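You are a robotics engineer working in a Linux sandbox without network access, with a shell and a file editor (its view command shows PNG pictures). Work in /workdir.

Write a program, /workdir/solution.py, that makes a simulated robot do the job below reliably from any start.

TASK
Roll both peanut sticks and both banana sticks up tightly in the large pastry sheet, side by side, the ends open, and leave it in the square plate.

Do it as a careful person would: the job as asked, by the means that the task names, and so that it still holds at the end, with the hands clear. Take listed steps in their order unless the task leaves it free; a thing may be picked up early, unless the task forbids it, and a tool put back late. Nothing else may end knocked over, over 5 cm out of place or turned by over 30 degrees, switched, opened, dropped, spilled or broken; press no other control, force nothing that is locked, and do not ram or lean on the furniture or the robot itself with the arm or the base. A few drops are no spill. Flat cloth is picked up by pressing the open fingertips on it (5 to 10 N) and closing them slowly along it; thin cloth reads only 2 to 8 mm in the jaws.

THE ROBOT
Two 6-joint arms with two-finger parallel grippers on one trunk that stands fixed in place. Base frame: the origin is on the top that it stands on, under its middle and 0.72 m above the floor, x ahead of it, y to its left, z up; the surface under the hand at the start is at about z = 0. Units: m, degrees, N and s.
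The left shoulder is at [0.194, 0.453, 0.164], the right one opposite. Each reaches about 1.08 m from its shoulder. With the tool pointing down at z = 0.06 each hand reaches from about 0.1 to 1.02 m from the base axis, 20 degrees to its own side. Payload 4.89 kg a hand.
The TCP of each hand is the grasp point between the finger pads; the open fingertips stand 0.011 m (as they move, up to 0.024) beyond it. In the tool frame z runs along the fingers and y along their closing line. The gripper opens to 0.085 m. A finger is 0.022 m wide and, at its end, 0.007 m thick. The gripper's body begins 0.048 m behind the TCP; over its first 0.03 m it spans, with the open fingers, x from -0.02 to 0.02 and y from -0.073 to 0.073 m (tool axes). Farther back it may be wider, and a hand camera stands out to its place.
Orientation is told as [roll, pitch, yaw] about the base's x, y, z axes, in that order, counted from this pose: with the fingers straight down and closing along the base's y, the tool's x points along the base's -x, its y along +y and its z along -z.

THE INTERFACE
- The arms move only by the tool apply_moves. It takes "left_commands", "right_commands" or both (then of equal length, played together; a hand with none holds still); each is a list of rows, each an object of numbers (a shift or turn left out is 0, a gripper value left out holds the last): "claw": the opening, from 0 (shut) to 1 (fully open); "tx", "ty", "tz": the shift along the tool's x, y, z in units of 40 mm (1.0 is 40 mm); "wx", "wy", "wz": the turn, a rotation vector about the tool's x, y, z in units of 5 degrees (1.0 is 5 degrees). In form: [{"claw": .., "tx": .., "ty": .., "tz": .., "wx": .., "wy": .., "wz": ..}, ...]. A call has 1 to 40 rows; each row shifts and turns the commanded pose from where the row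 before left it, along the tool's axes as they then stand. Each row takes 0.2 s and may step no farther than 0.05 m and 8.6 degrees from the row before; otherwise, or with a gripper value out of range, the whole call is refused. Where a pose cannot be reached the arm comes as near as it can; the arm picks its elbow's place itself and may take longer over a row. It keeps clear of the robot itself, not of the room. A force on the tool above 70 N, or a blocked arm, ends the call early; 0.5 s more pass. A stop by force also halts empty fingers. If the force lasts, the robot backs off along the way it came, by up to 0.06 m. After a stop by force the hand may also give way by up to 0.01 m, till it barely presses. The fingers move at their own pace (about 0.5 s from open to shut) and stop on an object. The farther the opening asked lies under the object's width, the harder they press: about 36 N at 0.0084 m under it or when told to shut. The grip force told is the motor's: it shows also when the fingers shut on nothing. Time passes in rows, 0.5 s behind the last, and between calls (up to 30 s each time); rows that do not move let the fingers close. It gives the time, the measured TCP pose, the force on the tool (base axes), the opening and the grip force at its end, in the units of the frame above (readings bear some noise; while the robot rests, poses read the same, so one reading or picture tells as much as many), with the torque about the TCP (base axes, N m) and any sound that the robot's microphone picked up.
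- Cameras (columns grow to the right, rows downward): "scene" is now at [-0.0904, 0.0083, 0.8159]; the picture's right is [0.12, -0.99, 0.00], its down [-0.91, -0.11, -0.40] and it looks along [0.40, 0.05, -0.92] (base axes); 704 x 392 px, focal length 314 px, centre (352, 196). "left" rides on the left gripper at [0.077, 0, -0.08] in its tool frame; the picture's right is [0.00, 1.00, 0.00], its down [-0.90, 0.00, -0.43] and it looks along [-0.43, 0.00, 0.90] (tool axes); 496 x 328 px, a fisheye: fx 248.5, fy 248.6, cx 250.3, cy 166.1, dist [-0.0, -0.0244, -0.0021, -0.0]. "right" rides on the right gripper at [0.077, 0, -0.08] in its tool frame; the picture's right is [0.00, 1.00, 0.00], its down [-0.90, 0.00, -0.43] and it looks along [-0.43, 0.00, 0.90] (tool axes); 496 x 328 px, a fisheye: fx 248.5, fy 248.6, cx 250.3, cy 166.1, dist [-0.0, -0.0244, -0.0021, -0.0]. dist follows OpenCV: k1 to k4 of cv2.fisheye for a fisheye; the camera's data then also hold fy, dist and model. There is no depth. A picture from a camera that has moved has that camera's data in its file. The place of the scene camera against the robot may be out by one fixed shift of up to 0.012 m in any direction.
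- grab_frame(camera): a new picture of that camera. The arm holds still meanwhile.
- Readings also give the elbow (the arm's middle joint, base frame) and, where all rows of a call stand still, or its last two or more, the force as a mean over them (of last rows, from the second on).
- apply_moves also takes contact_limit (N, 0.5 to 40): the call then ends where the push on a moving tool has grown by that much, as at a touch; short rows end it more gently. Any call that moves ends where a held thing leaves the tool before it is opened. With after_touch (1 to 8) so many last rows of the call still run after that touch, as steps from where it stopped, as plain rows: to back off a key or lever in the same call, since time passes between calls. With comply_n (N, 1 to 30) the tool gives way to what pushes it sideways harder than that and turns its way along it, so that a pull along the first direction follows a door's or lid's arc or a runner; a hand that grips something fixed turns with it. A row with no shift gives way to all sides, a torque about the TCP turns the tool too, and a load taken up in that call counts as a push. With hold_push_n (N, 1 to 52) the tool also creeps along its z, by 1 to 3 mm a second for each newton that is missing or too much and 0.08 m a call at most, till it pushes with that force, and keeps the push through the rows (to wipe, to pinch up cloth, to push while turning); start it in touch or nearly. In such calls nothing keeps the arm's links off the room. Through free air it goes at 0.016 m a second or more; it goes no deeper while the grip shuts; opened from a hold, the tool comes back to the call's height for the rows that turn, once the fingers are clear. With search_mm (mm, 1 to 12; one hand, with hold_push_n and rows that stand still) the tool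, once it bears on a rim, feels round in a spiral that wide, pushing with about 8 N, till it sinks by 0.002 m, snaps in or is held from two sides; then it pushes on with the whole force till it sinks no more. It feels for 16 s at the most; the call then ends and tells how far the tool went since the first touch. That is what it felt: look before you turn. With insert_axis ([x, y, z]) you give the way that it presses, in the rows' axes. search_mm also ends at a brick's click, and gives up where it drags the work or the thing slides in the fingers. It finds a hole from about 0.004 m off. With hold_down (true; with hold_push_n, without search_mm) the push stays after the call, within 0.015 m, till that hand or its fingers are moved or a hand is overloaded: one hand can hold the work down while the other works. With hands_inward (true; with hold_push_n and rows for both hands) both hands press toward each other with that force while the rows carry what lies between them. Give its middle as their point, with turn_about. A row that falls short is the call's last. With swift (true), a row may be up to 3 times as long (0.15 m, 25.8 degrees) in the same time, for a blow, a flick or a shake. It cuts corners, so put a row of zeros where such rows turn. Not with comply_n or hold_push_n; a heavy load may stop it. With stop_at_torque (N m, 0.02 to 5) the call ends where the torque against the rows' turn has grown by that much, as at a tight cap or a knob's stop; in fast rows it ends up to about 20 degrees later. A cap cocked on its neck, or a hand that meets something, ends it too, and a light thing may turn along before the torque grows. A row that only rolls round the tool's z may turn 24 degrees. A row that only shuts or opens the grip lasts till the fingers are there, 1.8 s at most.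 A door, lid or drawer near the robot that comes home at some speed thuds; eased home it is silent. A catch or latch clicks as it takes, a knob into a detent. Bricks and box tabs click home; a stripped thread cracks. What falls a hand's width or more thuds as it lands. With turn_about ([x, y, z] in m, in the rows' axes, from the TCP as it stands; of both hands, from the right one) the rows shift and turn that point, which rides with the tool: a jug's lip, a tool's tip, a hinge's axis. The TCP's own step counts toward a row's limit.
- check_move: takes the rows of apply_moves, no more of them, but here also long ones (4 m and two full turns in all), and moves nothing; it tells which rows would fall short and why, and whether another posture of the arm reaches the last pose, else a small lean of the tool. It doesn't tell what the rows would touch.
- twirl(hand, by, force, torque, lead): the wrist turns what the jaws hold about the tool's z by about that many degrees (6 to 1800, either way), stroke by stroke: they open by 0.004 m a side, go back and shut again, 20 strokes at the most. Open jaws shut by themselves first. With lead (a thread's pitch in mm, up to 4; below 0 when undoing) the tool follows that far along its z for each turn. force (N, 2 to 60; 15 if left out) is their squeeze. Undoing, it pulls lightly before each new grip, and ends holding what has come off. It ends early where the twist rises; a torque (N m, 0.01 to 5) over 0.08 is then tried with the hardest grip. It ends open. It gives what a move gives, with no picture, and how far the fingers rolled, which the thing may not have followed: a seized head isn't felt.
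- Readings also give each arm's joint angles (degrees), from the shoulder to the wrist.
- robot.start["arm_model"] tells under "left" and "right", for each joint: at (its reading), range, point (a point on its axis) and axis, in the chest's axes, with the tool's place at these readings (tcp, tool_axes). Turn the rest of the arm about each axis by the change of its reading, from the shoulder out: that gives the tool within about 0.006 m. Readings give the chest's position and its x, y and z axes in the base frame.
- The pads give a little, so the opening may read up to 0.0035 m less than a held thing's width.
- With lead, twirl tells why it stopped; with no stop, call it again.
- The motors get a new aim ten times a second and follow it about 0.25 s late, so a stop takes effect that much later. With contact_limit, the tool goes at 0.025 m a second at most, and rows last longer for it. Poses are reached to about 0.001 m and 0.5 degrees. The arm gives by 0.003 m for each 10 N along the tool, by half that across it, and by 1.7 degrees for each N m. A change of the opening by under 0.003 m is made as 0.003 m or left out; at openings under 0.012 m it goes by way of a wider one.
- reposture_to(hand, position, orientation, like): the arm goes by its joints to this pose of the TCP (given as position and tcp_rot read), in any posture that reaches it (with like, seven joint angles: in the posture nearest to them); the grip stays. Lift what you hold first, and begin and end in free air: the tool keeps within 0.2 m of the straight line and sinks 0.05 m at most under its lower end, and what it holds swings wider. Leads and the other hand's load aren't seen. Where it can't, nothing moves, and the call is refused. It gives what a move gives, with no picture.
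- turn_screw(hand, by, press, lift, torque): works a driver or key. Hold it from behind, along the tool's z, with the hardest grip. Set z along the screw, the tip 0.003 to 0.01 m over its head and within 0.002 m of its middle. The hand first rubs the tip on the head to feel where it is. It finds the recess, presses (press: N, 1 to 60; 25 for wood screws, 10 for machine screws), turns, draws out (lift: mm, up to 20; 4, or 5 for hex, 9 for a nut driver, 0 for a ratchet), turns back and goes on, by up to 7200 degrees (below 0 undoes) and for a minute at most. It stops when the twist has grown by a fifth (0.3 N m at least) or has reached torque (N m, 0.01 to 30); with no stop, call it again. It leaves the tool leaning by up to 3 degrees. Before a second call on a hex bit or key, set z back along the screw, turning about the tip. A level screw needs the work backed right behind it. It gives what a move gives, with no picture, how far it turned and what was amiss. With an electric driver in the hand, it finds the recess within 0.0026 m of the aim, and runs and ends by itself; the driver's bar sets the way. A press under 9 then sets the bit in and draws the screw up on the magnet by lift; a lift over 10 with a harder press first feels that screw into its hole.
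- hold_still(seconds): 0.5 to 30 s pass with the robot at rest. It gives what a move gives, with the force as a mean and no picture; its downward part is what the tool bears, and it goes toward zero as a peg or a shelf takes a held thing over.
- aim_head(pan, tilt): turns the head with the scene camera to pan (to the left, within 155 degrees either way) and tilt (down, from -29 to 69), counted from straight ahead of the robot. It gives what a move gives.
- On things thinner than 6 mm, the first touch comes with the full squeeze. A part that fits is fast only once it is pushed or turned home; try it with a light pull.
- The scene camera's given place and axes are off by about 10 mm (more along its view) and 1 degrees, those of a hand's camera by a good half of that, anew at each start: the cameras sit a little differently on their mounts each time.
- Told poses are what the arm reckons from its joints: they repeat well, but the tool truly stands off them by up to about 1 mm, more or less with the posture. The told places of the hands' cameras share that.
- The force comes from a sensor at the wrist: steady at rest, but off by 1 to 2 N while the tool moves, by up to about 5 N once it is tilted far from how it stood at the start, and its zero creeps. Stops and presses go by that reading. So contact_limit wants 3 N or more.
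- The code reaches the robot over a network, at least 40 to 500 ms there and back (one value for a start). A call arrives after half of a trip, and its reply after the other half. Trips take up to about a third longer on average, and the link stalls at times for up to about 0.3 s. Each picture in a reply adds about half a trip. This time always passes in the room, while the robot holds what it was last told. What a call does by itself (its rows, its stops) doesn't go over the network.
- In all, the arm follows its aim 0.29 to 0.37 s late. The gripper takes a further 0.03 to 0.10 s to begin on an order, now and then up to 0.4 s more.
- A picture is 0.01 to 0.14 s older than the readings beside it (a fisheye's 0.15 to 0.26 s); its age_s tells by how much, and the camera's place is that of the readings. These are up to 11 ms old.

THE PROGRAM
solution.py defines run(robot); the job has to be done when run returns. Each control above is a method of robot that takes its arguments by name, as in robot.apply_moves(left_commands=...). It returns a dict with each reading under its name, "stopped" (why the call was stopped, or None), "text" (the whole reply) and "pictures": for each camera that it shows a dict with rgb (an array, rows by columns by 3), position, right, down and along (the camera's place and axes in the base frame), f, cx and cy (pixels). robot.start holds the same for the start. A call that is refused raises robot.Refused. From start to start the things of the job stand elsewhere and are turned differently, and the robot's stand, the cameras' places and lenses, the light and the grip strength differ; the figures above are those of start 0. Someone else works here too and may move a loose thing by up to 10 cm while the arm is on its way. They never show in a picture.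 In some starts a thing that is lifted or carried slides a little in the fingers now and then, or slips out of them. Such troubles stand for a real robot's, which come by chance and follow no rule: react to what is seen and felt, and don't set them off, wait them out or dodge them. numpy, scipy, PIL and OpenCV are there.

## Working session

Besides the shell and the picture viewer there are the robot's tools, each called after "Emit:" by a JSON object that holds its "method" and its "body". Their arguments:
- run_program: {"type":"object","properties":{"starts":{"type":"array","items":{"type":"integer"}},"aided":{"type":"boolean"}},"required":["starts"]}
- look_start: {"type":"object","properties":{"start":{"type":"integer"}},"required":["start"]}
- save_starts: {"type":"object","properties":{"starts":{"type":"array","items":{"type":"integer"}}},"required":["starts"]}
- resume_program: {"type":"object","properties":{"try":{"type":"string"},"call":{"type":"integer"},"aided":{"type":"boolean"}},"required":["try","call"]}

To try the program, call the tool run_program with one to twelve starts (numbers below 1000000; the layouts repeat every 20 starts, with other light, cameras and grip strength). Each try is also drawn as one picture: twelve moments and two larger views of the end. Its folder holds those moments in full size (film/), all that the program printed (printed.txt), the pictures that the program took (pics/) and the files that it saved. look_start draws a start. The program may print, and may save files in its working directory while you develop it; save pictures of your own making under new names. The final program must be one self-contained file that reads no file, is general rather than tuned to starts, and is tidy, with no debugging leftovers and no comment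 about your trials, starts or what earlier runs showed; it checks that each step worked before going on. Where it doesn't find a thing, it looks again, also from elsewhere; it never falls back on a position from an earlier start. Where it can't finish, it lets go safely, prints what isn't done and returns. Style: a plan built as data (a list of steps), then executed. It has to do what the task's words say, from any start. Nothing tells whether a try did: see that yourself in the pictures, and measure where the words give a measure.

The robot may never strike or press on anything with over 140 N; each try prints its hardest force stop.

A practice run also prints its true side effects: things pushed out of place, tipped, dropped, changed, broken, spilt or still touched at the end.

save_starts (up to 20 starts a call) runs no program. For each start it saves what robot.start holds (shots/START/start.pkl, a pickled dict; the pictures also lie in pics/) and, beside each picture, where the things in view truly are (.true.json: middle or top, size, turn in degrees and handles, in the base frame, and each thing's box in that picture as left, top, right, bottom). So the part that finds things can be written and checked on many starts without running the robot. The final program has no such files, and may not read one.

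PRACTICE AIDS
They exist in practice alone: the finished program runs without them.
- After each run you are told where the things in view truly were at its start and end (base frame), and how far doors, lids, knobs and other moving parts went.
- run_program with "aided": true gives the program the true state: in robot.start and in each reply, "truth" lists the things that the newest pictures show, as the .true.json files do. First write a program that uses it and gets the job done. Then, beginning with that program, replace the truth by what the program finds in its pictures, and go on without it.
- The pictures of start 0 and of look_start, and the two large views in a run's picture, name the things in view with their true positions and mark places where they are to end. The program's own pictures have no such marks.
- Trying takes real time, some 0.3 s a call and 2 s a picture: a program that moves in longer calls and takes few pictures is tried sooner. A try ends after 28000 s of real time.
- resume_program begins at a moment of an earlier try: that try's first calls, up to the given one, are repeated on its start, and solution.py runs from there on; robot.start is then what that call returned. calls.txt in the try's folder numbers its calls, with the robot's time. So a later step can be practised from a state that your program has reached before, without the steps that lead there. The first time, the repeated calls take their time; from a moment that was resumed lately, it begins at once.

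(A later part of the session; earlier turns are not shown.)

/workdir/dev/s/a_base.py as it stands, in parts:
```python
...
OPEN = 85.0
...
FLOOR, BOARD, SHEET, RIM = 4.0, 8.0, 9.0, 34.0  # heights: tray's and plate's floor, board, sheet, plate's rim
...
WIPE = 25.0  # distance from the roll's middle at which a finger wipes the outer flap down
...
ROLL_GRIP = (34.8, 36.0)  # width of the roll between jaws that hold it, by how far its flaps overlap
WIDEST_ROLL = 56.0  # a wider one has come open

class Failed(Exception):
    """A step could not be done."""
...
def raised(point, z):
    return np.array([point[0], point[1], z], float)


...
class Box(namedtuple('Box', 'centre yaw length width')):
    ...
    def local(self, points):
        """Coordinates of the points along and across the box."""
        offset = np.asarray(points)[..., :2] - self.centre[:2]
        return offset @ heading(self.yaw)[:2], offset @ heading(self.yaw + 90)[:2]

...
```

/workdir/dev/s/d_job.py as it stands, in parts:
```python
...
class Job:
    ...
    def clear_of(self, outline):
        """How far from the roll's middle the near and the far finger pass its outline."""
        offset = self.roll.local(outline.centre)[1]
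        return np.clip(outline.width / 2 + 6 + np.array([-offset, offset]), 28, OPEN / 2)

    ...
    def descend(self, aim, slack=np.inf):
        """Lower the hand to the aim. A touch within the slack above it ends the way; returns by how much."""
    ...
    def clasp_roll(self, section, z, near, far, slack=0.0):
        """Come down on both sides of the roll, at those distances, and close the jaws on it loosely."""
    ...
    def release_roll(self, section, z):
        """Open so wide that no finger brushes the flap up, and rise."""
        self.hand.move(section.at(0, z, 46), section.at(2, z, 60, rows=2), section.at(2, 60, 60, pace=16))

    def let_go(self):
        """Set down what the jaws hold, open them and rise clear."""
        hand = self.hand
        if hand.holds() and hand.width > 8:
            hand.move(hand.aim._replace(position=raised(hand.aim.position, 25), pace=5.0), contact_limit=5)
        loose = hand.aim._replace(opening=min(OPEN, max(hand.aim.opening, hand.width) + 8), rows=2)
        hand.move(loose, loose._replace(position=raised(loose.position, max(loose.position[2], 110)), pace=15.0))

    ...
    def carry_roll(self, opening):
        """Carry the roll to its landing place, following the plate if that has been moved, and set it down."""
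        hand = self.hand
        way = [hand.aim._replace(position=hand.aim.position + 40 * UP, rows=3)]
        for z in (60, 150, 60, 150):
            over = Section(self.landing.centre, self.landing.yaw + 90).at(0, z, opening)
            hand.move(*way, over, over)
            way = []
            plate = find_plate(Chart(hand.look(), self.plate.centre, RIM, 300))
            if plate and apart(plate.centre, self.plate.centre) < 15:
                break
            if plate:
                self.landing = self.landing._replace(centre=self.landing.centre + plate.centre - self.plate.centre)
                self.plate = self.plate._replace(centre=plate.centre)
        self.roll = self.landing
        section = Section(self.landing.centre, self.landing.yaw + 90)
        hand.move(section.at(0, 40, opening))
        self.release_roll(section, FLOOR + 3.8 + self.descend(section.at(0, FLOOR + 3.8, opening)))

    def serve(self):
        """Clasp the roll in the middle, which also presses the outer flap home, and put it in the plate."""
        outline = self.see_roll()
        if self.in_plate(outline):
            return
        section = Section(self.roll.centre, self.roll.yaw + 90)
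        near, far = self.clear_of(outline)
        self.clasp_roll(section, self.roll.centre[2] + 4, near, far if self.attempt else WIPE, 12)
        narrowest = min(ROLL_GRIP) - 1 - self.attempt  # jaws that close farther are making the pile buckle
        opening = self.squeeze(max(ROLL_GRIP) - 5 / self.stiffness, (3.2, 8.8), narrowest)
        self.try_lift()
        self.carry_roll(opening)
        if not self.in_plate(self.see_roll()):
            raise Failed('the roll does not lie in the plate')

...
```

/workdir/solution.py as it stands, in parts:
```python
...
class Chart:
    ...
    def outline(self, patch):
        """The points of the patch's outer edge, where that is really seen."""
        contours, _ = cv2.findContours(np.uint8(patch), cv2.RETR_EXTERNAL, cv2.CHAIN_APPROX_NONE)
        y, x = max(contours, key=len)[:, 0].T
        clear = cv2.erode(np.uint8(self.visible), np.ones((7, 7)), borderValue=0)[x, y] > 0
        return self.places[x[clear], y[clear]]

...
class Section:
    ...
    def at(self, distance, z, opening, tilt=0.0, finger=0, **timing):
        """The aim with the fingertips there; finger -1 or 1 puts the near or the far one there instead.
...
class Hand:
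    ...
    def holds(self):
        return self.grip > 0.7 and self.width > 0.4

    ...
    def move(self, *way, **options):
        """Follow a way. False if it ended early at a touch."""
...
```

```bash
cd /workdir && cat dev/s/b_vision.py && cat dev/s/hook.py dev/s/x1.py dev/s/_resume.py dev/r.py dev/l.sh dev/last.sh dev/sum.py
```

```text
# ------------------------------------------------------------------------------------------ vision

def is_green(hue, saturation, value):
    return saturation * (1 - abs(hue - 120) / 60) > np.where(value > 0.97, 0.045, 0.09)


# Tests on hue (degrees), saturation and value (0 to 1). Glare washes colours out, hence the second bounds.
COLOURS = {
    'board': lambda h, s, v: is_green(h, s, v) & (v > 0.15),
    'plate': lambda h, s, v: (abs(h - 197) < 19) & (s > 0.35) & (v > 0.2),
    'tray': lambda h, s, v: (abs(h - 255) < 32) & (s > 0.1) & (s < 0.62) & (v > 0.15),
    'peanut': lambda h, s, v: (abs(h - 23) < 11) & (s > 0.38) & (v > 0.2),
    'banana': lambda h, s, v: (abs(h - 50) < 14) & (s > np.where(v > 0.97, 0.24, 0.33)) & (v > 0.25),
    'sheet': lambda h, s, v: (s < np.where(abs(h - 45) < 30, 0.33, 0.16)) & ~is_green(h, s, v) & (v > 0.33),
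}


class View:
    """A picture and the place of its camera, corrected by a shift and a turn in the camera's axes."""

    def __init__(self, picture, mount=np.zeros(6), hidden=()):
        self.picture, self.hidden = picture, hidden
        told = np.array([picture['right'], picture['down'], picture['along']], float).T
        self.origin = np.array(picture['position']) * 1000 + told @ mount[:3]
        self.axes = told @ Rotation.from_rotvec(np.radians(mount[3:])).as_matrix()
        self.focal = np.array([picture['f'], picture.get('fy', picture['f'])])
        self.middle = np.array([picture['cx'], picture['cy']])
        self.angles = np.linspace(0, 1.45, 600)
        if picture.get('model') == 'fisheye':
            self.radii = self.angles * np.polyval([*picture['dist'][::-1], 1], self.angles ** 2)
        else:
            self.radii = np.tan(self.angles)

    def pixels(self, points):
        seen = (points - self.origin) @ self.axes
        aside = np.hypot(seen[..., 0], seen[..., 1]) + 1e-9
        radius = np.interp(np.arctan2(aside, seen[..., 2]), self.angles, self.radii)
        return self.middle + self.focal * seen[..., :2] * (radius / aside)[..., None]

    def points(self, pixels, z):
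        """Where the rays through the pixels meet the level z."""
        flat = (pixels - self.middle) / self.focal
        radius = np.hypot(flat[..., 0], flat[..., 1]) + 1e-9
        angle = np.interp(radius, self.radii, self.angles)
        rays = np.concatenate([flat * (np.sin(angle) / radius)[..., None], np.cos(angle)[..., None]], -1)
        rays = rays @ self.axes.T
        return self.origin + rays * ((z - self.origin[2]) / rays[..., 2])[..., None]

    def visible(self):
        """The pixels that show the room: inside the lens's circle and not behind a finger."""
        rows, columns = self.picture['rgb'].shape[:2]
        mask = np.zeros((rows, columns), np.uint8)
        mask[1:-1, 1:-1] = 1
        if self.picture.get('model') == 'fisheye':
            y, x = np.mgrid[:rows, :columns]
            mask[np.hypot(x - self.middle[0], y - self.middle[1]) > 0.98 * columns / 2] = 0
        for corners in self.hidden:
            cv2.fillConvexPoly(mask, cv2.convexHull(np.int32(self.pixels(corners))), 0)
        return mask


class Chart:
    """A view redrawn from straight above at the level z, one pixel to the mm, sorted by colour."""

    def __init__(self, view, centre, z, reach=200):
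        self.view, self.z = view, z
        self.corner = np.asarray(centre[:2], float) - reach
        x, y = np.mgrid[:2 * reach, :2 * reach]
        self.places = np.dstack([x + self.corner[0], y + self.corner[1], np.full(x.shape, z)])
        source = np.float32(view.pixels(self.places))
        smooth = cv2.GaussianBlur(np.float32(view.picture['rgb']) / 255, (0, 0), 0.7)
        self.hsv = cv2.cvtColor(cv2.remap(smooth, source, None, cv2.INTER_LINEAR), cv2.COLOR_RGB2HSV)
        self.visible = cv2.remap(view.visible(), source, None, cv2.INTER_NEAREST) > 0

    def mask(self, *colours):
        return np.any([COLOURS[colour](*cv2.split(self.hsv)) for colour in colours], 0) & self.visible

    def patches(self, mask, least, close=3, thin=3):
        """The mask's patches of at least that area, with gaps closed and slivers cut; largest first."""
        mask = np.uint8(mask)
        for operation, size in ((cv2.MORPH_CLOSE, close), (cv2.MORPH_OPEN, thin)):
            mask = cv2.morphologyEx(mask, operation, cv2.getStructuringElement(cv2.MORPH_ELLIPSE, (size, size)))
        _, labels, stats, _ = cv2.connectedComponentsWithStats(mask)
        areas = stats[:, cv2.CC_STAT_AREA]
        return [labels == i for i in np.argsort(-areas) if i and areas[i] >= least]

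    def outline(self, patch):
        """The points of the patch's outer edge, where that is really seen."""
        contours, _ = cv2.findContours(np.uint8(patch), cv2.RETR_EXTERNAL, cv2.CHAIN_APPROX_NONE)
        y, x = max(contours, key=len)[:, 0].T
        clear = cv2.erode(np.uint8(self.visible), np.ones((7, 7)), borderValue=0)[x, y] > 0
        return self.places[x[clear], y[clear]]

    def seen_whole(self, patch):
        return cv2.erode(np.uint8(self.visible), np.ones((5, 5)), borderValue=0)[patch].all()


def spot_board(chart):
    """The board roughly, from the green that shows on both sides of the sheet, or None."""
    greens = [chart.places[patch] for patch in chart.patches(chart.mask('board'), 1500, thin=9)]
    for first, second in combinations_with_replacement(greens, 2):
        box = box_around(np.vstack([first, second]), BOARD)
        if 170 < box.width and box.length < 250:
            return box.facing(0)
    return None


def board_outline(chart):
    """The outline of the board together with the sheet on it, or None."""
    green = chart.mask('board')
    for patch in chart.patches(chart.mask('board', 'sheet'), 15000, close=5, thin=15):
        box = box_around(chart.places[patch], chart.z)
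        if 0.1 < green[patch].mean() < 0.8 and 150 < box.width and box.length < 300:
            return chart.outline(patch)
    return None


def find_board(chart, board):
    """Where a board of known size now lies, or None."""
    outline = board_outline(chart)
    if outline is None:
        return None
    rough = box_around(outline, BOARD)

    def made(x):
        return board._replace(centre=raised(x, BOARD), yaw=x[2])

    fit = min((least_squares(lambda x: made(x).outside(outline), [*box.centre[:2], nearest(box.yaw, 0, 90)],
                             loss='cauchy') for box in (board, rough)), key=lambda fit: fit.cost)
    return made(fit.x) if np.mean(abs(fit.fun) < 4) > 0.5 else None


def calibrate(views, near):
    """How the camera truly sits on the hand, and the board: what makes all views agree. Else None."""
    sights = []
    for view in views:
        outline = board_outline(Chart(view, near, BOARD))
        if outline is not None:
            rough = box_around(outline, BOARD).facing(0)
            along, across = rough.local(outline)
            straight = (abs(along) < rough.length / 2 - 10) | (abs(across) < rough.width / 2 - 10)
            sights.append((view.picture, view.pixels(outline[straight][::3])))
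    if len(sights) < 3:
        return None

    def board(x):
        return Box(raised(x[6:], BOARD), *x[8:])

    def misses(x):
        outlines = [View(picture, x[:6]).points(pixels, BOARD) for picture, pixels in sights]
        return np.concatenate([board(x).outside(np.vstack(outlines)), x[:3] / 4, x[3:6] / 0.4])

    fit = least_squares(misses, [0] * 6 + [*rough.centre[:2], *rough[1:]], loss='soft_l1')
    return (fit.x[:6], board(fit.x)) if np.median(abs(fit.fun)) < 1 else None


def pastry_outline(chart, near, within=70):
    """The outline of the largest piece of pastry near a point, with whatever lies on it, or None."""
    for patch in chart.patches(chart.mask('sheet', 'peanut', 'banana'), 3500, close=9, thin=13):
        points = chart.places[patch]
        if np.hypot(*(points - near)[:, :2].T).min() < within and chart.mask('sheet')[patch].mean() > 0.5:
            outline = chart.outline(patch)
            if len(outline) > 200:
                return outline
    return None


def long_sides(outline):
    """The strip between the two parallel lines on which most of an outline lies."""
    middle = outline.mean(0)
    best = (0, None)
    for yaw in np.arange(0, 180, 1.0):
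        votes, edges = np.histogram((outline - middle) @ heading(yaw + 90), np.arange(-150, 151))
        votes = np.convolve(votes, [1, 2, 2, 1], 'same')
        low, high = np.argmax(votes[:140]), 160 + np.argmax(votes[160:])
        if votes[low] * votes[high] > best[0]:
            centre = middle + heading(yaw + 90) * (edges[low] + edges[high]) / 2
            best = (votes[low] * votes[high], Box(centre, yaw, 0, high - low))
    rough = best[1]
    sides = outline[abs(abs(rough.local(outline)[1]) - rough.width / 2) < 4]

    def made(x):
        return Box(rough.point(0, x[0]), x[1], 0, x[2])

    return made(least_squares(lambda x: abs(made(x).local(sides)[1]) - x[2] / 2, [0, rough.yaw, rough.width],
                              loss='cauchy', f_scale=0.7).x)


def with_ends(strip, outline):
    """The strip cut off where its middle line leaves the outline, or None if an end is hidden."""
    along, across = strip.local(outline)
    ends = [along[(abs(across) < 14) & (along * side > 0)] for side in (-1, 1)]
    if min(map(len, ends)) < 10:
        return None
    low, high = map(np.median, ends)
    return strip._replace(centre=strip.point((low + high) / 2), length=high - low)


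def find_sheet(chart, near):
    """The spread sheet and whether it has a lip, to which its yaw then points; or None."""
    outline = pastry_outline(chart, near)
    sheet = None if outline is None else with_ends(long_sides(outline), outline)
    if sheet is None or not (105 < sheet.width < 145 and 160 < sheet.length < 225):
        return None
    along, across = sheet.local(outline)
    dents = []  # a lip stands farther in at its middle than near its corners
    for side in (-1, 1):
        corners = side * along[(side * along > 60) & (abs(abs(across) - 0.38 * sheet.width) < 8)]
        dents.append(np.median(corners) - sheet.length / 2 if len(corners) else 0)
    return sheet._replace(yaw=sheet.yaw + 180 * (dents[0] > dents[1])), max(dents) > 3.5


def find_roll(chart, near, within):
    """The rolled-up sheet at its whole width, with any flap or stick that has come loose, or None."""
    for patch in chart.patches(chart.mask('sheet', 'peanut', 'banana'), 3500, close=7, thin=25):
        outline = chart.outline(patch)
        if chart.seen_whole(patch) and apart(outline.mean(0), near) < within:
            roll = with_ends(long_sides(outline), outline)
            if roll and roll.width > 30 and 100 < roll.length < 155:
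                low, high = np.percentile(roll.local(outline)[1], [4, 96])
                return roll._replace(centre=roll.point(0, (low + high) / 2), width=high - low)
    return None


def find_plate(chart):
    """The plate's rim, fitted as a square with rounded corners, or None."""
    for patch in chart.patches(chart.mask('plate'), 15000, close=5, thin=9):
        outline = chart.outline(patch)
        hull = cv2.convexHull(np.float32(outline[:, :2]))
        outline = outline[[cv2.pointPolygonTest(hull, tuple(point), True) < 3 for point in outline[:, :2]]]

        def misses(x):
            along, across = Box(raised(x, 0), x[2], 0, 0).local(outline)
            return (abs(along) ** x[4] + abs(across) ** x[4]) ** (1 / x[4]) - x[3] / 2

        rough = box_around(outline, chart.z)
        fit = min((least_squares(misses, [*rough.centre[:2], yaw, rough.length, 3], loss='cauchy', f_scale=2,
                                 bounds=([-np.inf] * 4 + [2.3], [np.inf] * 4 + [8])) for yaw in (0, 30, 60)),
                  key=lambda fit: fit.cost)
        if 200 < fit.x[3] < 340 and np.mean(abs(fit.fun) < 4) > 0.7:
            return Box(raised(fit.x, FLOOR), nearest(fit.x[2], 0, 90), fit.x[3], fit.x[3])
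    return None


def plate_contents(chart, plate):
    """The points of the plate's well on which something lies."""
    well = np.hypot(*plate.local(chart.places)) < 0.36 * plate.length
    patches = chart.patches(well & chart.visible & ~chart.mask('plate'), 150, thin=5)
    return chart.places[np.any(patches, 0)] if patches else np.zeros((0, 3))


def stick_from(points):
    """The straight bar that a cloud of points makes."""
    middle = points.mean(0)
    direction = np.linalg.eigh(np.cov(points[:, :2].T))[1][:, 1]
    bar = Box(middle, nearest(bearing(direction), 0), 0, 0)
    along, across = bar.local(points)
    low, high = np.percentile(along, [1, 99])
    return Box(bar.point((low + high) / 2), bar.yaw, (high - low) / 0.98, across.std() * 12 ** 0.5)


def two_sticks_from(points):
    """The two bars that best make up a cloud of points."""
    along, across = stick_from(points).local(points)
    choices = []
    for first in (across > 0, along > 0, along * across > 0):
        for _ in range(5):
            if not 0.2 < first.mean() < 0.8:
                break
            bars = [stick_from(points[first]), stick_from(points[~first])]
            out = [bar._replace(length=STICK_LENGTH - STICK_WIDTH, width=0).outside(points) for bar in bars]
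            first = out[0] < out[1]
        else:
            choices.append((np.mean(np.minimum(*out) ** 2), bars))
    return min(choices, key=lambda choice: choice[0])[1] if choices else []


def ground_under(chart, stick):
    """The height of what a stick lies on, told from the colour around it."""
    ring = (abs(stick.outside(chart.places) - 6) < 3) & chart.visible
    shares = {FLOOR: chart.mask('tray')[ring].mean(), SHEET: chart.mask('board', 'sheet')[ring].mean(), 0.0: 0.2}
    return max(shares, key=shares.get)


def find_sticks(chart, kind, ground_at):
    """All sticks of a kind that lie wholly in view; their centres are given on the ground under them."""
    bars = []
    for patch in chart.patches(chart.mask(kind), 600, close=7, thin=7):
        if chart.seen_whole(patch):
            points = chart.places[patch]
            whole = stick_from(points)
            single = whole.width < 1.5 * STICK_WIDTH and whole.length < 1.25 * STICK_LENGTH
            bars += [whole] if single else two_sticks_from(points)
    # A part of something longer in the same colours, such as a wooden handle, is no stick.
    longer = [patch for patch in chart.patches(chart.mask('peanut', 'banana'), 600, close=9, thin=5)
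              if not chart.seen_whole(patch) or box_around(chart.places[patch], 0).length > 1.3 * STICK_LENGTH]
    sticks = []
    for bar in bars:
        if 0.82 < bar.length / STICK_LENGTH < 1.25 and 0.55 < bar.width / STICK_WIDTH < 1.5:
            ground = ground_at(bar) or ground_under(chart, bar)
            if ground or not any((bar.outside(chart.places[patch]) < 0).any() for patch in longer):
                centre = chart.view.points(chart.view.pixels(bar.centre), ground + STICK_SIGHT)
                sticks.append(bar._replace(centre=raised(centre, ground)))
    return sticks


# ======== development hooks
import builtins, pickle, sys, traceback, time
_LOG = open('log.txt', 'w')
np.set_printoptions(suppress=True, precision=1, linewidth=200)
def _log(*a): builtins.print(*a, file=_LOG, flush=True)
def print(*a): _log('!!', *a); builtins.print(*a)
def _who(): 
    f = sys._getframe(2); o = []
    while f and f.f_code.co_name not in ('carry_out', 'run') and len(o) < 9:
        if not f.f_code.co_name.startswith(('_', '<')): o.append(f.f_code.co_name)
        f = f.f_back
    return o[0] + ('<' + o[-1] if len(o) > 1 else '') if o else ''
def _fmt(v):
    if isinstance(v, Box): return f'B({v.centre[0]:.1f},{v.centre[1]:.1f},{v.centre[2]:.0f} y{v.yaw:.1f} {v.length:.1f}x{v.width:.1f})'
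    if isinstance(v, (list, tuple)): return '[' + ' '.join(map(_fmt, v)) + ']'
    if isinstance(v, np.ndarray): return str(v) if v.size < 9 else f'<{len(v)}>'
    if isinstance(v, (float, np.floating)): return f'{v:.2f}'
    return str(v)
class _Spy:
    def __init__(s, r): s._r = r; s.n = 0; s.start = r.start; s.Refused = r.Refused; s.truth = None
    def __getattr__(s, name):
        f = getattr(s._r, name)
        def call(**k):
            L = f(**k); s.n += 1
            if name == 'apply_moves':
                h = 'left' if 'left_commands' in k else 'right'
                extra = {a: b for a, b in k.items() if 'commands' not in a}
                _log(f"[{s.n}] {sys._getframe(3 if sys._getframe(2).f_code.co_name in ('set_jaws', 'shut_on_sheet') else 2).f_code.co_name} {h[0]}{len(k[h+'_commands'])} t={L['time_s']} p={np.array(L[h+'_position'])*1000} r={L[h+'_tcp_rot']} F={L[h+'_contact_force']} w={L[h+'_width']*1000:.1f} g={L[h+'_finger_force']}", (L['stopped'] or '')[:110], *[l[:200] for l in L['text'].split('\n') if 'short by' in l or 'sound' in l])
            elif name == 'check_move':
                if 'every row is in reach' not in L['text']: _log(f'[{s.n}] check<{sys._getframe(2).f_code.co_name}', L['text'][:130].replace('\n', ' '))
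            elif name == 'grab_frame':
                s.truth = L.get('truth')
                T = s.truth.get('things') if isinstance(s.truth, dict) else s.truth
                o = []
                for t in T or []:
                    if t['name'].endswith('stick'): o.append(f"{t['name'][0]}{np.array(t['centre'])*1000}y{t['yaw']:.0f}" + (f"/{t['tilt']}" if t['tilt'] > 4 else ''))
                    if t['name'].endswith('sheet'): o.append(str(np.round(np.array(t['own_corners']) * 1000).astype(int).tolist()).replace(' ', ''))
                _log(f'[{s.n}] pic', *o)
            return L
        return call
_look = Hand.look
def _look2(self):
    v = _look(self); name = f"v{self.robot.n:03d}_{_job.step}"
    cv2.imwrite(name + '.png', v.picture['rgb'][:, :, ::-1]); pickle.dump((v.picture, self.mount, v.hidden, self.robot.truth), open(name + '.pkl', 'wb'))
    return v
Hand.look = _look2
_search = Job.search
def _search2(self, what, *a):
    r = _search(self, what, *a); _log('    seen', what, _fmt(r)); return r
Job.search = _search2
_carry = carry_out
def carry_out(job, step):
    global _job
    _job = job; job.step = step.action.__name__
    _log('==', step.title, 'call', job.robot.n)
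    pickle.dump({k: (tuple(v) if isinstance(v, Box) else v) for k, v in dict(vars(job), mount=job.hand.mount).items() if k not in ('robot', 'hand')}, open(f'state{job.robot.n:03d}.pkl', 'wb'))
    r = _carry(job, step)
    if job.step == 'survey': _log('    mount', job.hand.mount, _fmt(job.board), _fmt(job.plate))
    if job.step == 'find_filling': _log('    places', job.stick_places)
    if job.step == 'choose_landing': _log('    landing', _fmt(job.landing))
    return r
_run = run
def run(robot):
    try:
        _run(_Spy(robot))
        h = _job.hand
        if _job.roll is not None and _job.step == 'inspect' and _job.in_plate(_job.roll):
            _job.step = 'endview'; az = nearest(_job.roll.yaw, 123); d = heading(az)
            aim = Aim(raised(_job.roll.centre + d * 90, 90), turn(np.cross(UP, d), 20) @ pointing(az + 180))
            if h.reaches(aim): h.look_from(aim)
    except Exception:
        _log(traceback.format_exc()); raise

def _probe(job):
    hand = job.hand
    section = Section(job.roll.centre, job.roll.yaw + 90)
    job.clasp_roll(section, BOARD + 7, 28, WIPE, 12)
    hand.set_jaws(33.3)
    job.try_lift()
    hand.move(hand.aim._replace(position=hand.aim.position + 30 * UP, rows=2))
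    hand.look()
PLAN = [Step('probe', _probe, (), 1)]

import base64
_init = Job.__init__
def _init2(self, robot):
    _init(self, robot); robot.n = 128
    for k, v in pickle.loads(base64.b64decode("gASVVgQAAAAAAAB9lCiMB2F0dGVtcHSUSwCMBWJvYXJklCiMFm51bXB5Ll9jb3JlLm11bHRpYXJyYXmUjAxfcmVjb25zdHJ1Y3SUk5SMBW51bXB5lIwHbmRhcnJheZSTlEsAhZRDAWKUh5RSlChLAUsDhZRoBowFZHR5cGWUk5SMAmY4lImIh5RSlChLA4wBPJROTk5K/////0r/////SwB0lGKJQxjJ5d3nM2BpQOOmStszoUHAAAAAAAAAIECUdJRiaAOMBnNjYWxhcpSTlGgSQwioJT5gm+jSv5SGlFKUaBhoEkMIWfu8vVxYaUCUhpRSlGgYaBJDCIfq2s+u1GhAlIaUUpR0lIwFcGxhdGWUKGgFaAhLAIWUaAqHlFKUKEsBSwOFlGgSiUMYo4t6FiirekARZz4zkWRvwAAAAAAAABBAlHSUYmgYaBJDCLDD3CVxWwNAlIaUUpRoGGgSQwih26a8lt1wQJSGlFKUaBhoEkMIodumvJbdcECUhpRSlHSUjAVzaGVldJQoaAVoCEsAhZRoCoeUUpQoSwFLA4WUaBKJQxh0rP2B7mZpQPdOXtTnjUfAAAAAAAAAIECUdJRiaBhoEkMIX+L5jmqqVkCUhpRSlGgYaBJDCAAAAAAAwGhAlIaUUpRoGGgSQwjXBcGJZ6ReQJSGlFKUdJSMBHBpbGWUKGgFaAhLAIWUaAqHlFKUKEsBSwOFlGgSiUMYWrW497VkaUBKxor79I1EwAAAAAAAACJAlHSUYmgYaBJDCAAw8XxHNeU/lIaUUpRHQFfAAAAAAABHQEAAAAAAAAB0lIwEcm9sbJQoaAVoCEsAhZRoCoeUUpQoSwFLA4WUaBKJQxhatbj3tWRpQErGivv0jUTAAAAAAAAAIECUdJRiaE5HQFfAAAAAAABHQEAAAAAAAAB0lIwHbGFuZGluZ5QoaAVoCEsAhZRoCoeUUpQoSwFLA4WUaBKJQxjwgIp26H16QBYWR+ywu2/AAAAAAAAAEECUdJRiaBhoEkMIqIDjMUILR8CUhpRSlEsASwB0lIwHaGFzX2xpcJRoGGgPjAJiMZSJiIeUUpQoSwOMAXyUTk5OSv////9K/////0sAdJRiQwEBlIaUUpSMDHN0aWNrX3BsYWNlc5R9lCiMBnBlYW51dJRoBWgISwCFlGgKh5RSlChLAUsDhZRoEolDGJ1v68WwdGlAuz0TS4HCRMAAAAAAAAAiQJR0lGKMBmJhbmFuYZRoBWgISwCFlGgKh5RSlChLAUsDhZRoEolDGGNTHKrCaWlAsF46WkrTRMAAAAAAAAA5QJR0lGJ1jAlzdGlmZm5lc3OUaBhoEkMIVVVVVVVVFUCUhpRSlIwEc3RlcJSMBXNlcnZllIwFbW91bnSUaAVoCEsAhZRoCoeUUpQoSwFLBoWUaBKJQzD+a9x6Z+f+vz1aSGPu0wtA5KI62IZaEkDNBnJ+al3Hv/ojWC5WHLC/rISejaxFzb+UdJRidS4=")).items():
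        if k == 'mount': self.hand.mount = v
        else: setattr(self, k, Box(*v) if isinstance(v, tuple) and len(v) == 4 else v)
Job.__init__ = _init2
PLAN = PLAN[[s.title for s in PLAN].index('put the roll in the plate'):]
# r.py RUN CALL [extra files]: build solution.py so that it resumes at the step that was running at that call
import sys, re, base64, subprocess, pickle
run, call = sys.argv[1], int(sys.argv[2])
titles = []; best = None
for l in open(f'/workdir/runs/{run}/log.txt'):
    m = re.match(r'== (.*) call (\d+)', l)
    if m and int(m[2]) <= call: best = (m[1], int(m[2]))
blob = base64.b64encode(open(f'/workdir/runs/{run}/state{best[1]:03d}.pkl', 'rb').read()).decode()
open('/workdir/dev/s/_resume.py', 'w').write(f'''
import base64
_init = Job.__init__
def _init2(self, robot):
    _init(self, robot); robot.n = {call}
    for k, v in pickle.loads(base64.b64decode("{blob}")).items():
        if k == 'mount': self.hand.mount = v
        else: setattr(self, k, Box(*v) if isinstance(v, tuple) and len(v) == 4 else v)
Job.__init__ = _init2
PLAN = PLAN[[s.title for s in PLAN].index({best[0]!r}):]
''')
print(best)
subprocess.run(['/workdir/dev/b.sh', '_resume.py', *sys.argv[3:]])
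#!/bin/bash
# l.sh RUN [pattern]: condensed log
grep -v look_from /workdir/runs/$1/log.txt | sed -E 's/ t=[0-9.]+//; s/ +/ /g; s/\[ /[/g; s/, /,/g; s/\.\]/]/g; s/\. / /g' | awk '{ if ($2=="pic") { k=$0; sub(/^[^ ]+ /,"",k); if (k==last) next; last=k } print }' | cut -c1-${2:-200}
#!/bin/bash
cd /workdir; date; r=$(ls runs | tail -${2:-1} | head -1); echo $r; grep -v look_from runs/$r/log.txt | sed -E 's/ t=[0-9.]+//; s/ +/ /g; s/\[ /[/g; s/, /,/g; s/\.\]/]/g; s/\. / /g; s/r=\[[^]]*\] //' | cut -c1-${1:-200}
# sum.py RUN...: per run, the state of the roll at each look after the outer flap, from the truth
import sys, re, glob, pickle, numpy as np
np.set_printoptions(suppress=True, precision=0, linewidth=200)
for d in sys.argv[1:]:
    L = open(d + '/log.txt').read().split('\n')
    slides = sum('slide_sheet' in l for l in L) // 3
    print('##', d, 'slides', slides, 'regrips', sum(' squeeze ' in l for l in L), [l[3:90] for l in L if l.startswith('!!') or 'stopped' in l][:6])
    fs = sorted(glob.glob(d + '/v*.pkl'))
    fs = [f for f in fs if 'close_roll' in f or 'outer' in f][-1:] + [f for f in fs if 'serve' in f]
    for f in fs:
        T = pickle.load(open(f, 'rb'))[3]
        if not T: continue
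        T = T.get('things') if isinstance(T, dict) else T
        S = [t for t in T if t['name'].endswith('stick')]; sh = [t for t in T if t['name'].endswith('sheet')]
        if not sh or not S: continue
        C = np.array(sh[0]['own_corners']) * 1000; m = np.array(sh[0]['centre']) * 1000
        y = np.radians(S[0]['yaw']); u = np.array([np.cos(y), np.sin(y), 0]); u *= np.sign(u[0]); v = np.array([-u[1], u[0], 0])
        P = np.array([t['centre'] for t in S]) * 1000; o = P.mean(0); o = o + u * ((C.mean(0) - o) @ u)
        if len(S) == 4: loc = lambda p: np.round([(p - o) @ u, (p - o) @ v, p[2] - o[2]]).astype(int).tolist()
        else: loc = lambda p: np.round([(p - o) @ u, (p - o) @ v, p[2]]).astype(int).tolist()
        print('  ', f.split('/')[-1][:9], 'sticks', str([loc(p) for p in P]).replace(' ', ''), 'corners', str([loc(p)[1:] for p in C]).replace(' ', ''))
```

```bash
cd /workdir && python3 - <<'E'
import re
p='dev/s/d_job.py'; s=open(p).read()
s=s.replace('''        """Set down what the jaws hold, open them and rise clear."""
        hand = self.hand
        if hand.holds() and hand.width > 8:
            hand.move(hand.aim._replace(position=raised(hand.aim.position, 25), pace=5.0), contact_limit=5)
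        loose = hand.aim._replace(opening=min(OPEN, max(hand.aim.opening, hand.width) + 8), rows=2)
''','''        """Set down what the jaws carry, open them and rise clear."""
        hand = self.hand
        if hand.holds() and hand.width > 8 and hand.aim.position[2] > 60:
            hand.move(hand.aim._replace(position=raised(hand.aim.position, 25), pace=5.0), contact_limit=5)
        opening = max(hand.aim.opening, hand.width) + (25 if self.roll else 8)
        loose = hand.aim._replace(opening=min(OPEN, opening), rows=2)
''')
s=s.replace('''        offset = self.roll.local(outline.centre)[1]
''','''        if outline.width > OPEN + 15:
            raise Failed('the roll lies too wide open for the jaws')
        offset = self.roll.local(outline.centre)[1]
''')
s=s.replace('''        hand.move(section.at(0, 40, opening))
        self.release_roll(section, FLOOR + 3.8 + self.descend(section.at(0, FLOOR + 3.8, opening)))
''','''        z = FLOOR + ROLL_HOLD - 0.2
        hand.move(section.at(0, 40, opening))
        self.release_roll(section, z + self.descend(section.at(0, z, opening)))
''')
s=s.replace("self.clasp_roll(section, self.roll.centre[2] + 4, near, far if self.attempt else WIPE, 12)","self.clasp_roll(section, self.roll.centre[2] + ROLL_HOLD, near, far if self.attempt else WIPE, 12)")
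open(p,'w').write(s)
p='dev/s/a_base.py'; s=open(p).read()
s=s.replace("WIDEST_ROLL =","ROLL_HOLD = 6.0  # height of the fingertips over the underside of the roll that they carry\nWIDEST_ROLL =")
open(p,'w').write(s)
E
dev/b.sh; grep -n "ROLL_HOLD" solution.py; grep -c "_probe\|_init2" solution.py
```

```text
1238 ../../solution.py
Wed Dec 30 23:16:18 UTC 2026
36:ROLL_HOLD = 6.0  # height of the fingertips over the underside of the roll that they carry
1093:        z = FLOOR + ROLL_HOLD - 0.2
1104:        self.clasp_roll(section, self.roll.centre[2] + ROLL_HOLD, near, far if self.attempt else WIPE, 12)
0
```

Emit:
{"method": "run_program", "body": {"starts": [503,511,514,500,602,606,612,615,616,617,618,619]}}

```text
start 503: the program ran to its end; ended at 234 s after 165 calls; force stops 0; side effects: none; picture: runs/066_start503/film.png
truly, at the start (base frame, m): plate top [0.48, -0.201, 0.004], turned 90.0 degrees; large pastry sheet middle [0.25, 0.001, 0.008], its own corners [[0.15, 0.062, 0.008], [0.152, -0.063, 0.008], [0.35, -0.06, 0.008], [0.348, 0.065, 0.008]], 100% lying open; peanut stick middle [0.235, 0.275, 0.012], turned 3.0 degrees; peanut stick middle [0.237, 0.234, 0.012], turned 3.0 degrees; banana stick middle [0.24, 0.193, 0.012], turned 3.0 degrees; banana stick middle [0.242, 0.152, 0.012], turned 3.0 degrees; wide bowl middle [0.462, 0.023, 0.041], turned 90.0 degrees; pastry wrapper middle [0.462, 0.014, 0.01], its own corners [[0.491, 0.004, 0.012], [0.475, 0.04, 0.008], [0.436, 0.027, 0.006], [0.453, -0.016, 0.01]], 100% lying open; pastry wrapper middle [0.483, 0.01, 0.011], its own corners [[0.51, -0.009, 0.022], [0.496, 0.035, 0.009], [0.455, 0.027, 0.008], [0.466, -0.011, 0.01]], 100% lying open; pastry wrapper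 middle [0.469, 0.016, 0.01], its own corners [[0.505, 0.012, 0.014], [0.477, 0.047, 0.006], [0.435, 0.021, 0.006], [0.457, -0.016, 0.01]], 100% lying open; pastry wrapper middle [0.498, 0.038, 0.01], its own corners [[0.517, 0.018, 0.02], [0.508, 0.061, 0.027], [0.481, 0.057, 0.004], [0.481, 0.012, 0.004]], 93% lying open; pastry wrapper middle [0.48, 0.016, 0.009], its own corners [[0.514, -0.002, 0.023], [0.493, 0.041, 0.008], [0.448, 0.034, 0.006], [0.462, -0.008, 0.008]], 100% lying open; pastry wrapper middle [0.462, 0.018, 0.009], its own corners [[0.487, 0.001, 0.011], [0.484, 0.044, 0.006], [0.439, 0.032, 0.006], [0.437, -0.007, 0.006]], 100% lying open; pastry wrapper middle [0.484, 0.023, 0.008], its own corners [[0.517, 0.007, 0.022], [0.499, 0.046, 0.011], [0.452, 0.038, 0.006], [0.464, -0.001, 0.008]], 100% lying open; pastry wrapper middle [0.466, 0.003, 0.009], its own corners [[0.494, -0.014, 0.015], [0.487, 0.025, 0.008], [0.439, 0.019, 0.005], [0.443, -0.019, 0.01]], 100% lying open; pastry wrapper middle [0.481, 0.027, 0.007], its own corners [[0.516, 0.016, 0.02], [0.495, 0.056, 0.012], [0.445, 0.035, 0.005], [0.463, 0.0, 0.008]], 100% lying open
truly, at the end (base frame, m): plate top [0.48, -0.201, 0.004], turned 90.0 degrees; large pastry sheet middle [0.473, -0.204, 0.026], its own corners [[0.5, -0.259, 0.027], [0.417, -0.176, 0.034], [0.444, -0.145, 0.037], [0.531, -0.232, 0.036]], 27% lying open; peanut stick middle [0.483, -0.198, 0.013], turned -46.0 degrees; peanut stick middle [0.464, -0.21, 0.013], turned -46.0 degrees; banana stick middle [0.458, -0.207, 0.029], turned -47.0 degrees; square plate middle [0.48, -0.201, 0.018], turned 90.0 degrees; peanut roll middle [0.514, -0.165, 0.009], turned 123.0 degrees; peanut roll middle [0.521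, -0.154, 0.009], turned 123.0 degrees; peanut roll middle [0.53, -0.147, 0.009], turned 123.0 degrees; peanut roll middle [0.538, -0.141, 0.011], turned 126.0 degrees; wide bowl middle [0.462, 0.023, 0.041], turned 90.0 degrees; pastry wrapper middle [0.462, 0.014, 0.01], its own corners [[0.491, 0.004, 0.012], [0.475, 0.04, 0.008], [0.436, 0.027, 0.006], [0.453, -0.016, 0.01]], 100% lying open; pastry wrapper middle [0.469, 0.016, 0.01], its own corners [[0.505, 0.012, 0.014], [0.477, 0.047, 0.006], [0.435, 0.021, 0.006], [0.457, -0.016, 0.01]], 100% lying open; pastry wrapper middle [0.483, 0.01, 0.011], its own corners [[0.51, -0.009, 0.022], [0.496, 0.035, 0.009], [0.455, 0.027, 0.008], [0.466, -0.011, 0.01]], 100% lying open; pastry wrapper middle [0.48, 0.016, 0.009], its own corners [[0.514, -0.002, 0.023], [0.493, 0.041, 0.008], [0.448, 0.034, 0.006], [0.462, -0.008, 0.008]], 100% lying open; pastry wrapper middle [0.484, 0.023, 0.008], its own corners [[0.517, 0.007, 0.022], [0.499, 0.046, 0.011], [0.452, 0.038, 0.006], [0.464, -0.001, 0.008]], 100% lying open
Could not crimp a lip into the hanging end: the jaws did not get the sheet.
The roll lies in the plate.

start 511: the program ran to its end; ended at 296 s after 214 calls; force stops 0; side effects: none; picture: runs/066_start511/film.png
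truly, at the start (base frame, m): plate top [0.48, -0.151, 0.004], turned 90.0 degrees; large pastry sheet middle [0.243, 0.052, 0.008], its own corners [[0.146, 0.118, 0.008], [0.142, -0.007, 0.008], [0.34, -0.014, 0.008], [0.344, 0.111, 0.008]], 100% lying open; peanut stick middle [0.243, 0.344, 0.012], turned 0.0 degrees; peanut stick middle [0.243, 0.303, 0.012], turned 0.0 degrees; banana stick middle [0.243, 0.262, 0.012], turned 0.0 degrees; banana stick middle [0.243, 0.221, 0.012], turned 0.0 degrees; wide bowl middle [0.462, 0.073, 0.041], turned 90.0 degrees; pastry wrapper middle [0.462, 0.064, 0.01], its own corners [[0.491, 0.054, 0.012], [0.475, 0.09, 0.008], [0.436, 0.077, 0.006], [0.453, 0.034, 0.01]], 100% lying open; pastry wrapper middle [0.469, 0.066, 0.01], its own corners [[0.505, 0.062, 0.014], [0.477, 0.097, 0.006], [0.435, 0.071, 0.006], [0.457, 0.034, 0.01]], 100% lying open; pastry wrapper middle [0.483, 0.06, 0.011], its own corners [[0.51, 0.041, 0.022], [0.496, 0.085, 0.009], [0.455, 0.077, 0.008], [0.466, 0.039, 0.01]], 100% lying open; pastry wrapper middle [0.498, 0.088, 0.01], its own corners [[0.517, 0.068, 0.02], [0.508, 0.111, 0.027], [0.481, 0.107, 0.004], [0.481, 0.062, 0.004]], 93% lying open; pastry wrapper middle [0.462, 0.068, 0.009], its own corners [[0.487, 0.051, 0.011], [0.484, 0.094, 0.006], [0.439, 0.082, 0.006], [0.437, 0.043, 0.006]], 100% lying open; pastry wrapper middle [0.48, 0.066, 0.009], its own corners [[0.514, 0.048, 0.023], [0.493, 0.091, 0.008], [0.448, 0.084, 0.006], [0.462, 0.042, 0.008]], 100% lying open; pastry wrapper middle [0.484, 0.073, 0.008], its own corners [[0.517, 0.057, 0.022], [0.499, 0.096, 0.011], [0.452, 0.088, 0.006], [0.464, 0.049, 0.008]], 100% lying open; pastry wrapper middle [0.481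, 0.077, 0.007], its own corners [[0.516, 0.066, 0.02], [0.495, 0.106, 0.012], [0.445, 0.085, 0.005], [0.463, 0.05, 0.008]], 100% lying open; pastry wrapper middle [0.466, 0.053, 0.009], its own corners [[0.494, 0.036, 0.015], [0.487, 0.075, 0.008], [0.439, 0.069, 0.005], [0.443, 0.031, 0.01]], 100% lying open
truly, at the end (base frame, m): plate top [0.479, -0.151, 0.004], turned 90.0 degrees; large pastry sheet middle [0.464, -0.143, 0.012], its own corners [[0.534, -0.127, 0.004], [0.468, -0.091, 0.036], [0.447, -0.128, 0.022], [0.478, -0.201, 0.009]], 27% lying open; peanut stick middle [0.519, -0.154, 0.014], turned -41.0 degrees; peanut stick middle [0.488, -0.178, 0.015], turned -45.0 degrees; banana stick middle [0.494, -0.156, 0.014], turned -43.0 degrees; banana stick middle [0.47, -0.196, 0.025], turned -99.0 degrees; square plate middle [0.479, -0.151, 0.018], turned 90.0 degrees; peanut roll middle [0.514, -0.115, 0.009], turned 122.0 degrees; peanut roll middle [0.521, -0.104, 0.009], turned 125.0 degrees; peanut roll middle [0.53, -0.097, 0.009], turned 123.0 degrees; peanut roll middle [0.538, -0.091, 0.011], turned 127.0 degrees; pastry wrapper middle [0.464, 0.044, 0.006], its own corners [[0.485, 0.035, 0.007], [0.466, 0.072, 0.004], [0.442, 0.052, 0.004], [0.461, 0.019, 0.019]], 100% lying open; pastry wrapper middle [0.466, 0.053, 0.009], its own corners [[0.494, 0.036, 0.015], [0.487, 0.075, 0.008], [0.439, 0.069, 0.005], [0.443, 0.031, 0.01]], 100% lying open; pastry wrapper middle [0.469, 0.049, 0.006], its own corners [[0.476, 0.025, 0.014], [0.495, 0.051, 0.005], [0.464, 0.078, 0.004], [0.441, 0.045, 0.005]], 100% lying open; pastry wrapper middle [0.475, 0.049, 0.008], its own corners [[0.499, 0.033, 0.019], [0.501, 0.071, 0.006], [0.445, 0.065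, 0.005], [0.454, 0.028, 0.01]], 100% lying open; wide bowl middle [0.462, 0.073, 0.041], turned 90.0 degrees
Could not wind the inner flap round the sticks: the inner flap does not lie over the sticks.
Could not tighten the roll: something is in the way of the fingers.
Could not put the roll in the plate: something is in the way of the fingers.
Could not leave the roll tightly closed: the roll has come open.
Could not leave the roll tightly closed: the roll lies too wide open for the jaws.
Could not leave the roll tightly closed: the roll lies too wide open for the jaws.
Not done: leave the roll tightly closed.

start 514: the program ran to its end; ended at 354 s after 252 calls; force stops 0; side effects: bananastick broken; picture: runs/066_start514/film.png
truly, at the start (base frame, m): plate top [0.43, -0.251, 0.004], turned 90.0 degrees; large pastry sheet middle [0.203, -0.035, 0.008], its own corners [[0.104, 0.028, 0.008], [0.103, -0.097, 0.008], [0.301, -0.098, 0.008], [0.302, 0.027, 0.008]], 100% lying open; peanut stick middle [0.193, 0.244, 0.012], turned 0.0 degrees; peanut stick middle [0.193, 0.203, 0.012], turned 0.0 degrees; banana stick middle [0.193, 0.162, 0.012], turned 0.0 degrees; banana stick middle [0.193, 0.121, 0.012], turned 0.0 degrees; peanut roll middle [0.569, -0.019, 0.009], turned 106.0 degrees; container lid middle [0.586, -0.013, 0.003], turned 88.0 degrees; wide bowl middle [0.412, -0.027, 0.041], turned 90.0 degrees; pastry wrapper middle [0.448, -0.012, 0.01], its own corners [[0.467, -0.032, 0.02], [0.458, 0.011, 0.027], [0.431, 0.007, 0.004], [0.431, -0.038, 0.004]], 93% lying open; pastry wrapper middle [0.433, -0.04, 0.011], its own corners [[0.46, -0.059, 0.022], [0.446, -0.015, 0.009], [0.405, -0.023, 0.008], [0.416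, -0.061, 0.01]], 100% lying open; pastry wrapper middle [0.434, -0.027, 0.008], its own corners [[0.467, -0.043, 0.022], [0.449, -0.004, 0.011], [0.402, -0.012, 0.006], [0.414, -0.051, 0.008]], 100% lying open; pastry wrapper middle [0.43, -0.034, 0.009], its own corners [[0.464, -0.052, 0.023], [0.443, -0.009, 0.008], [0.398, -0.016, 0.006], [0.412, -0.058, 0.008]], 100% lying open; pastry wrapper middle [0.431, -0.023, 0.007], its own corners [[0.466, -0.034, 0.02], [0.445, 0.006, 0.012], [0.395, -0.015, 0.005], [0.413, -0.05, 0.008]], 100% lying open; pastry wrapper middle [0.425, -0.051, 0.008], its own corners [[0.449, -0.067, 0.019], [0.451, -0.029, 0.006], [0.395, -0.035, 0.005], [0.404, -0.072, 0.01]], 100% lying open; pastry wrapper middle [0.419, -0.034, 0.01], its own corners [[0.455, -0.038, 0.014], [0.427, -0.003, 0.006], [0.385, -0.029, 0.006], [0.407, -0.066, 0.01]], 100% lying open
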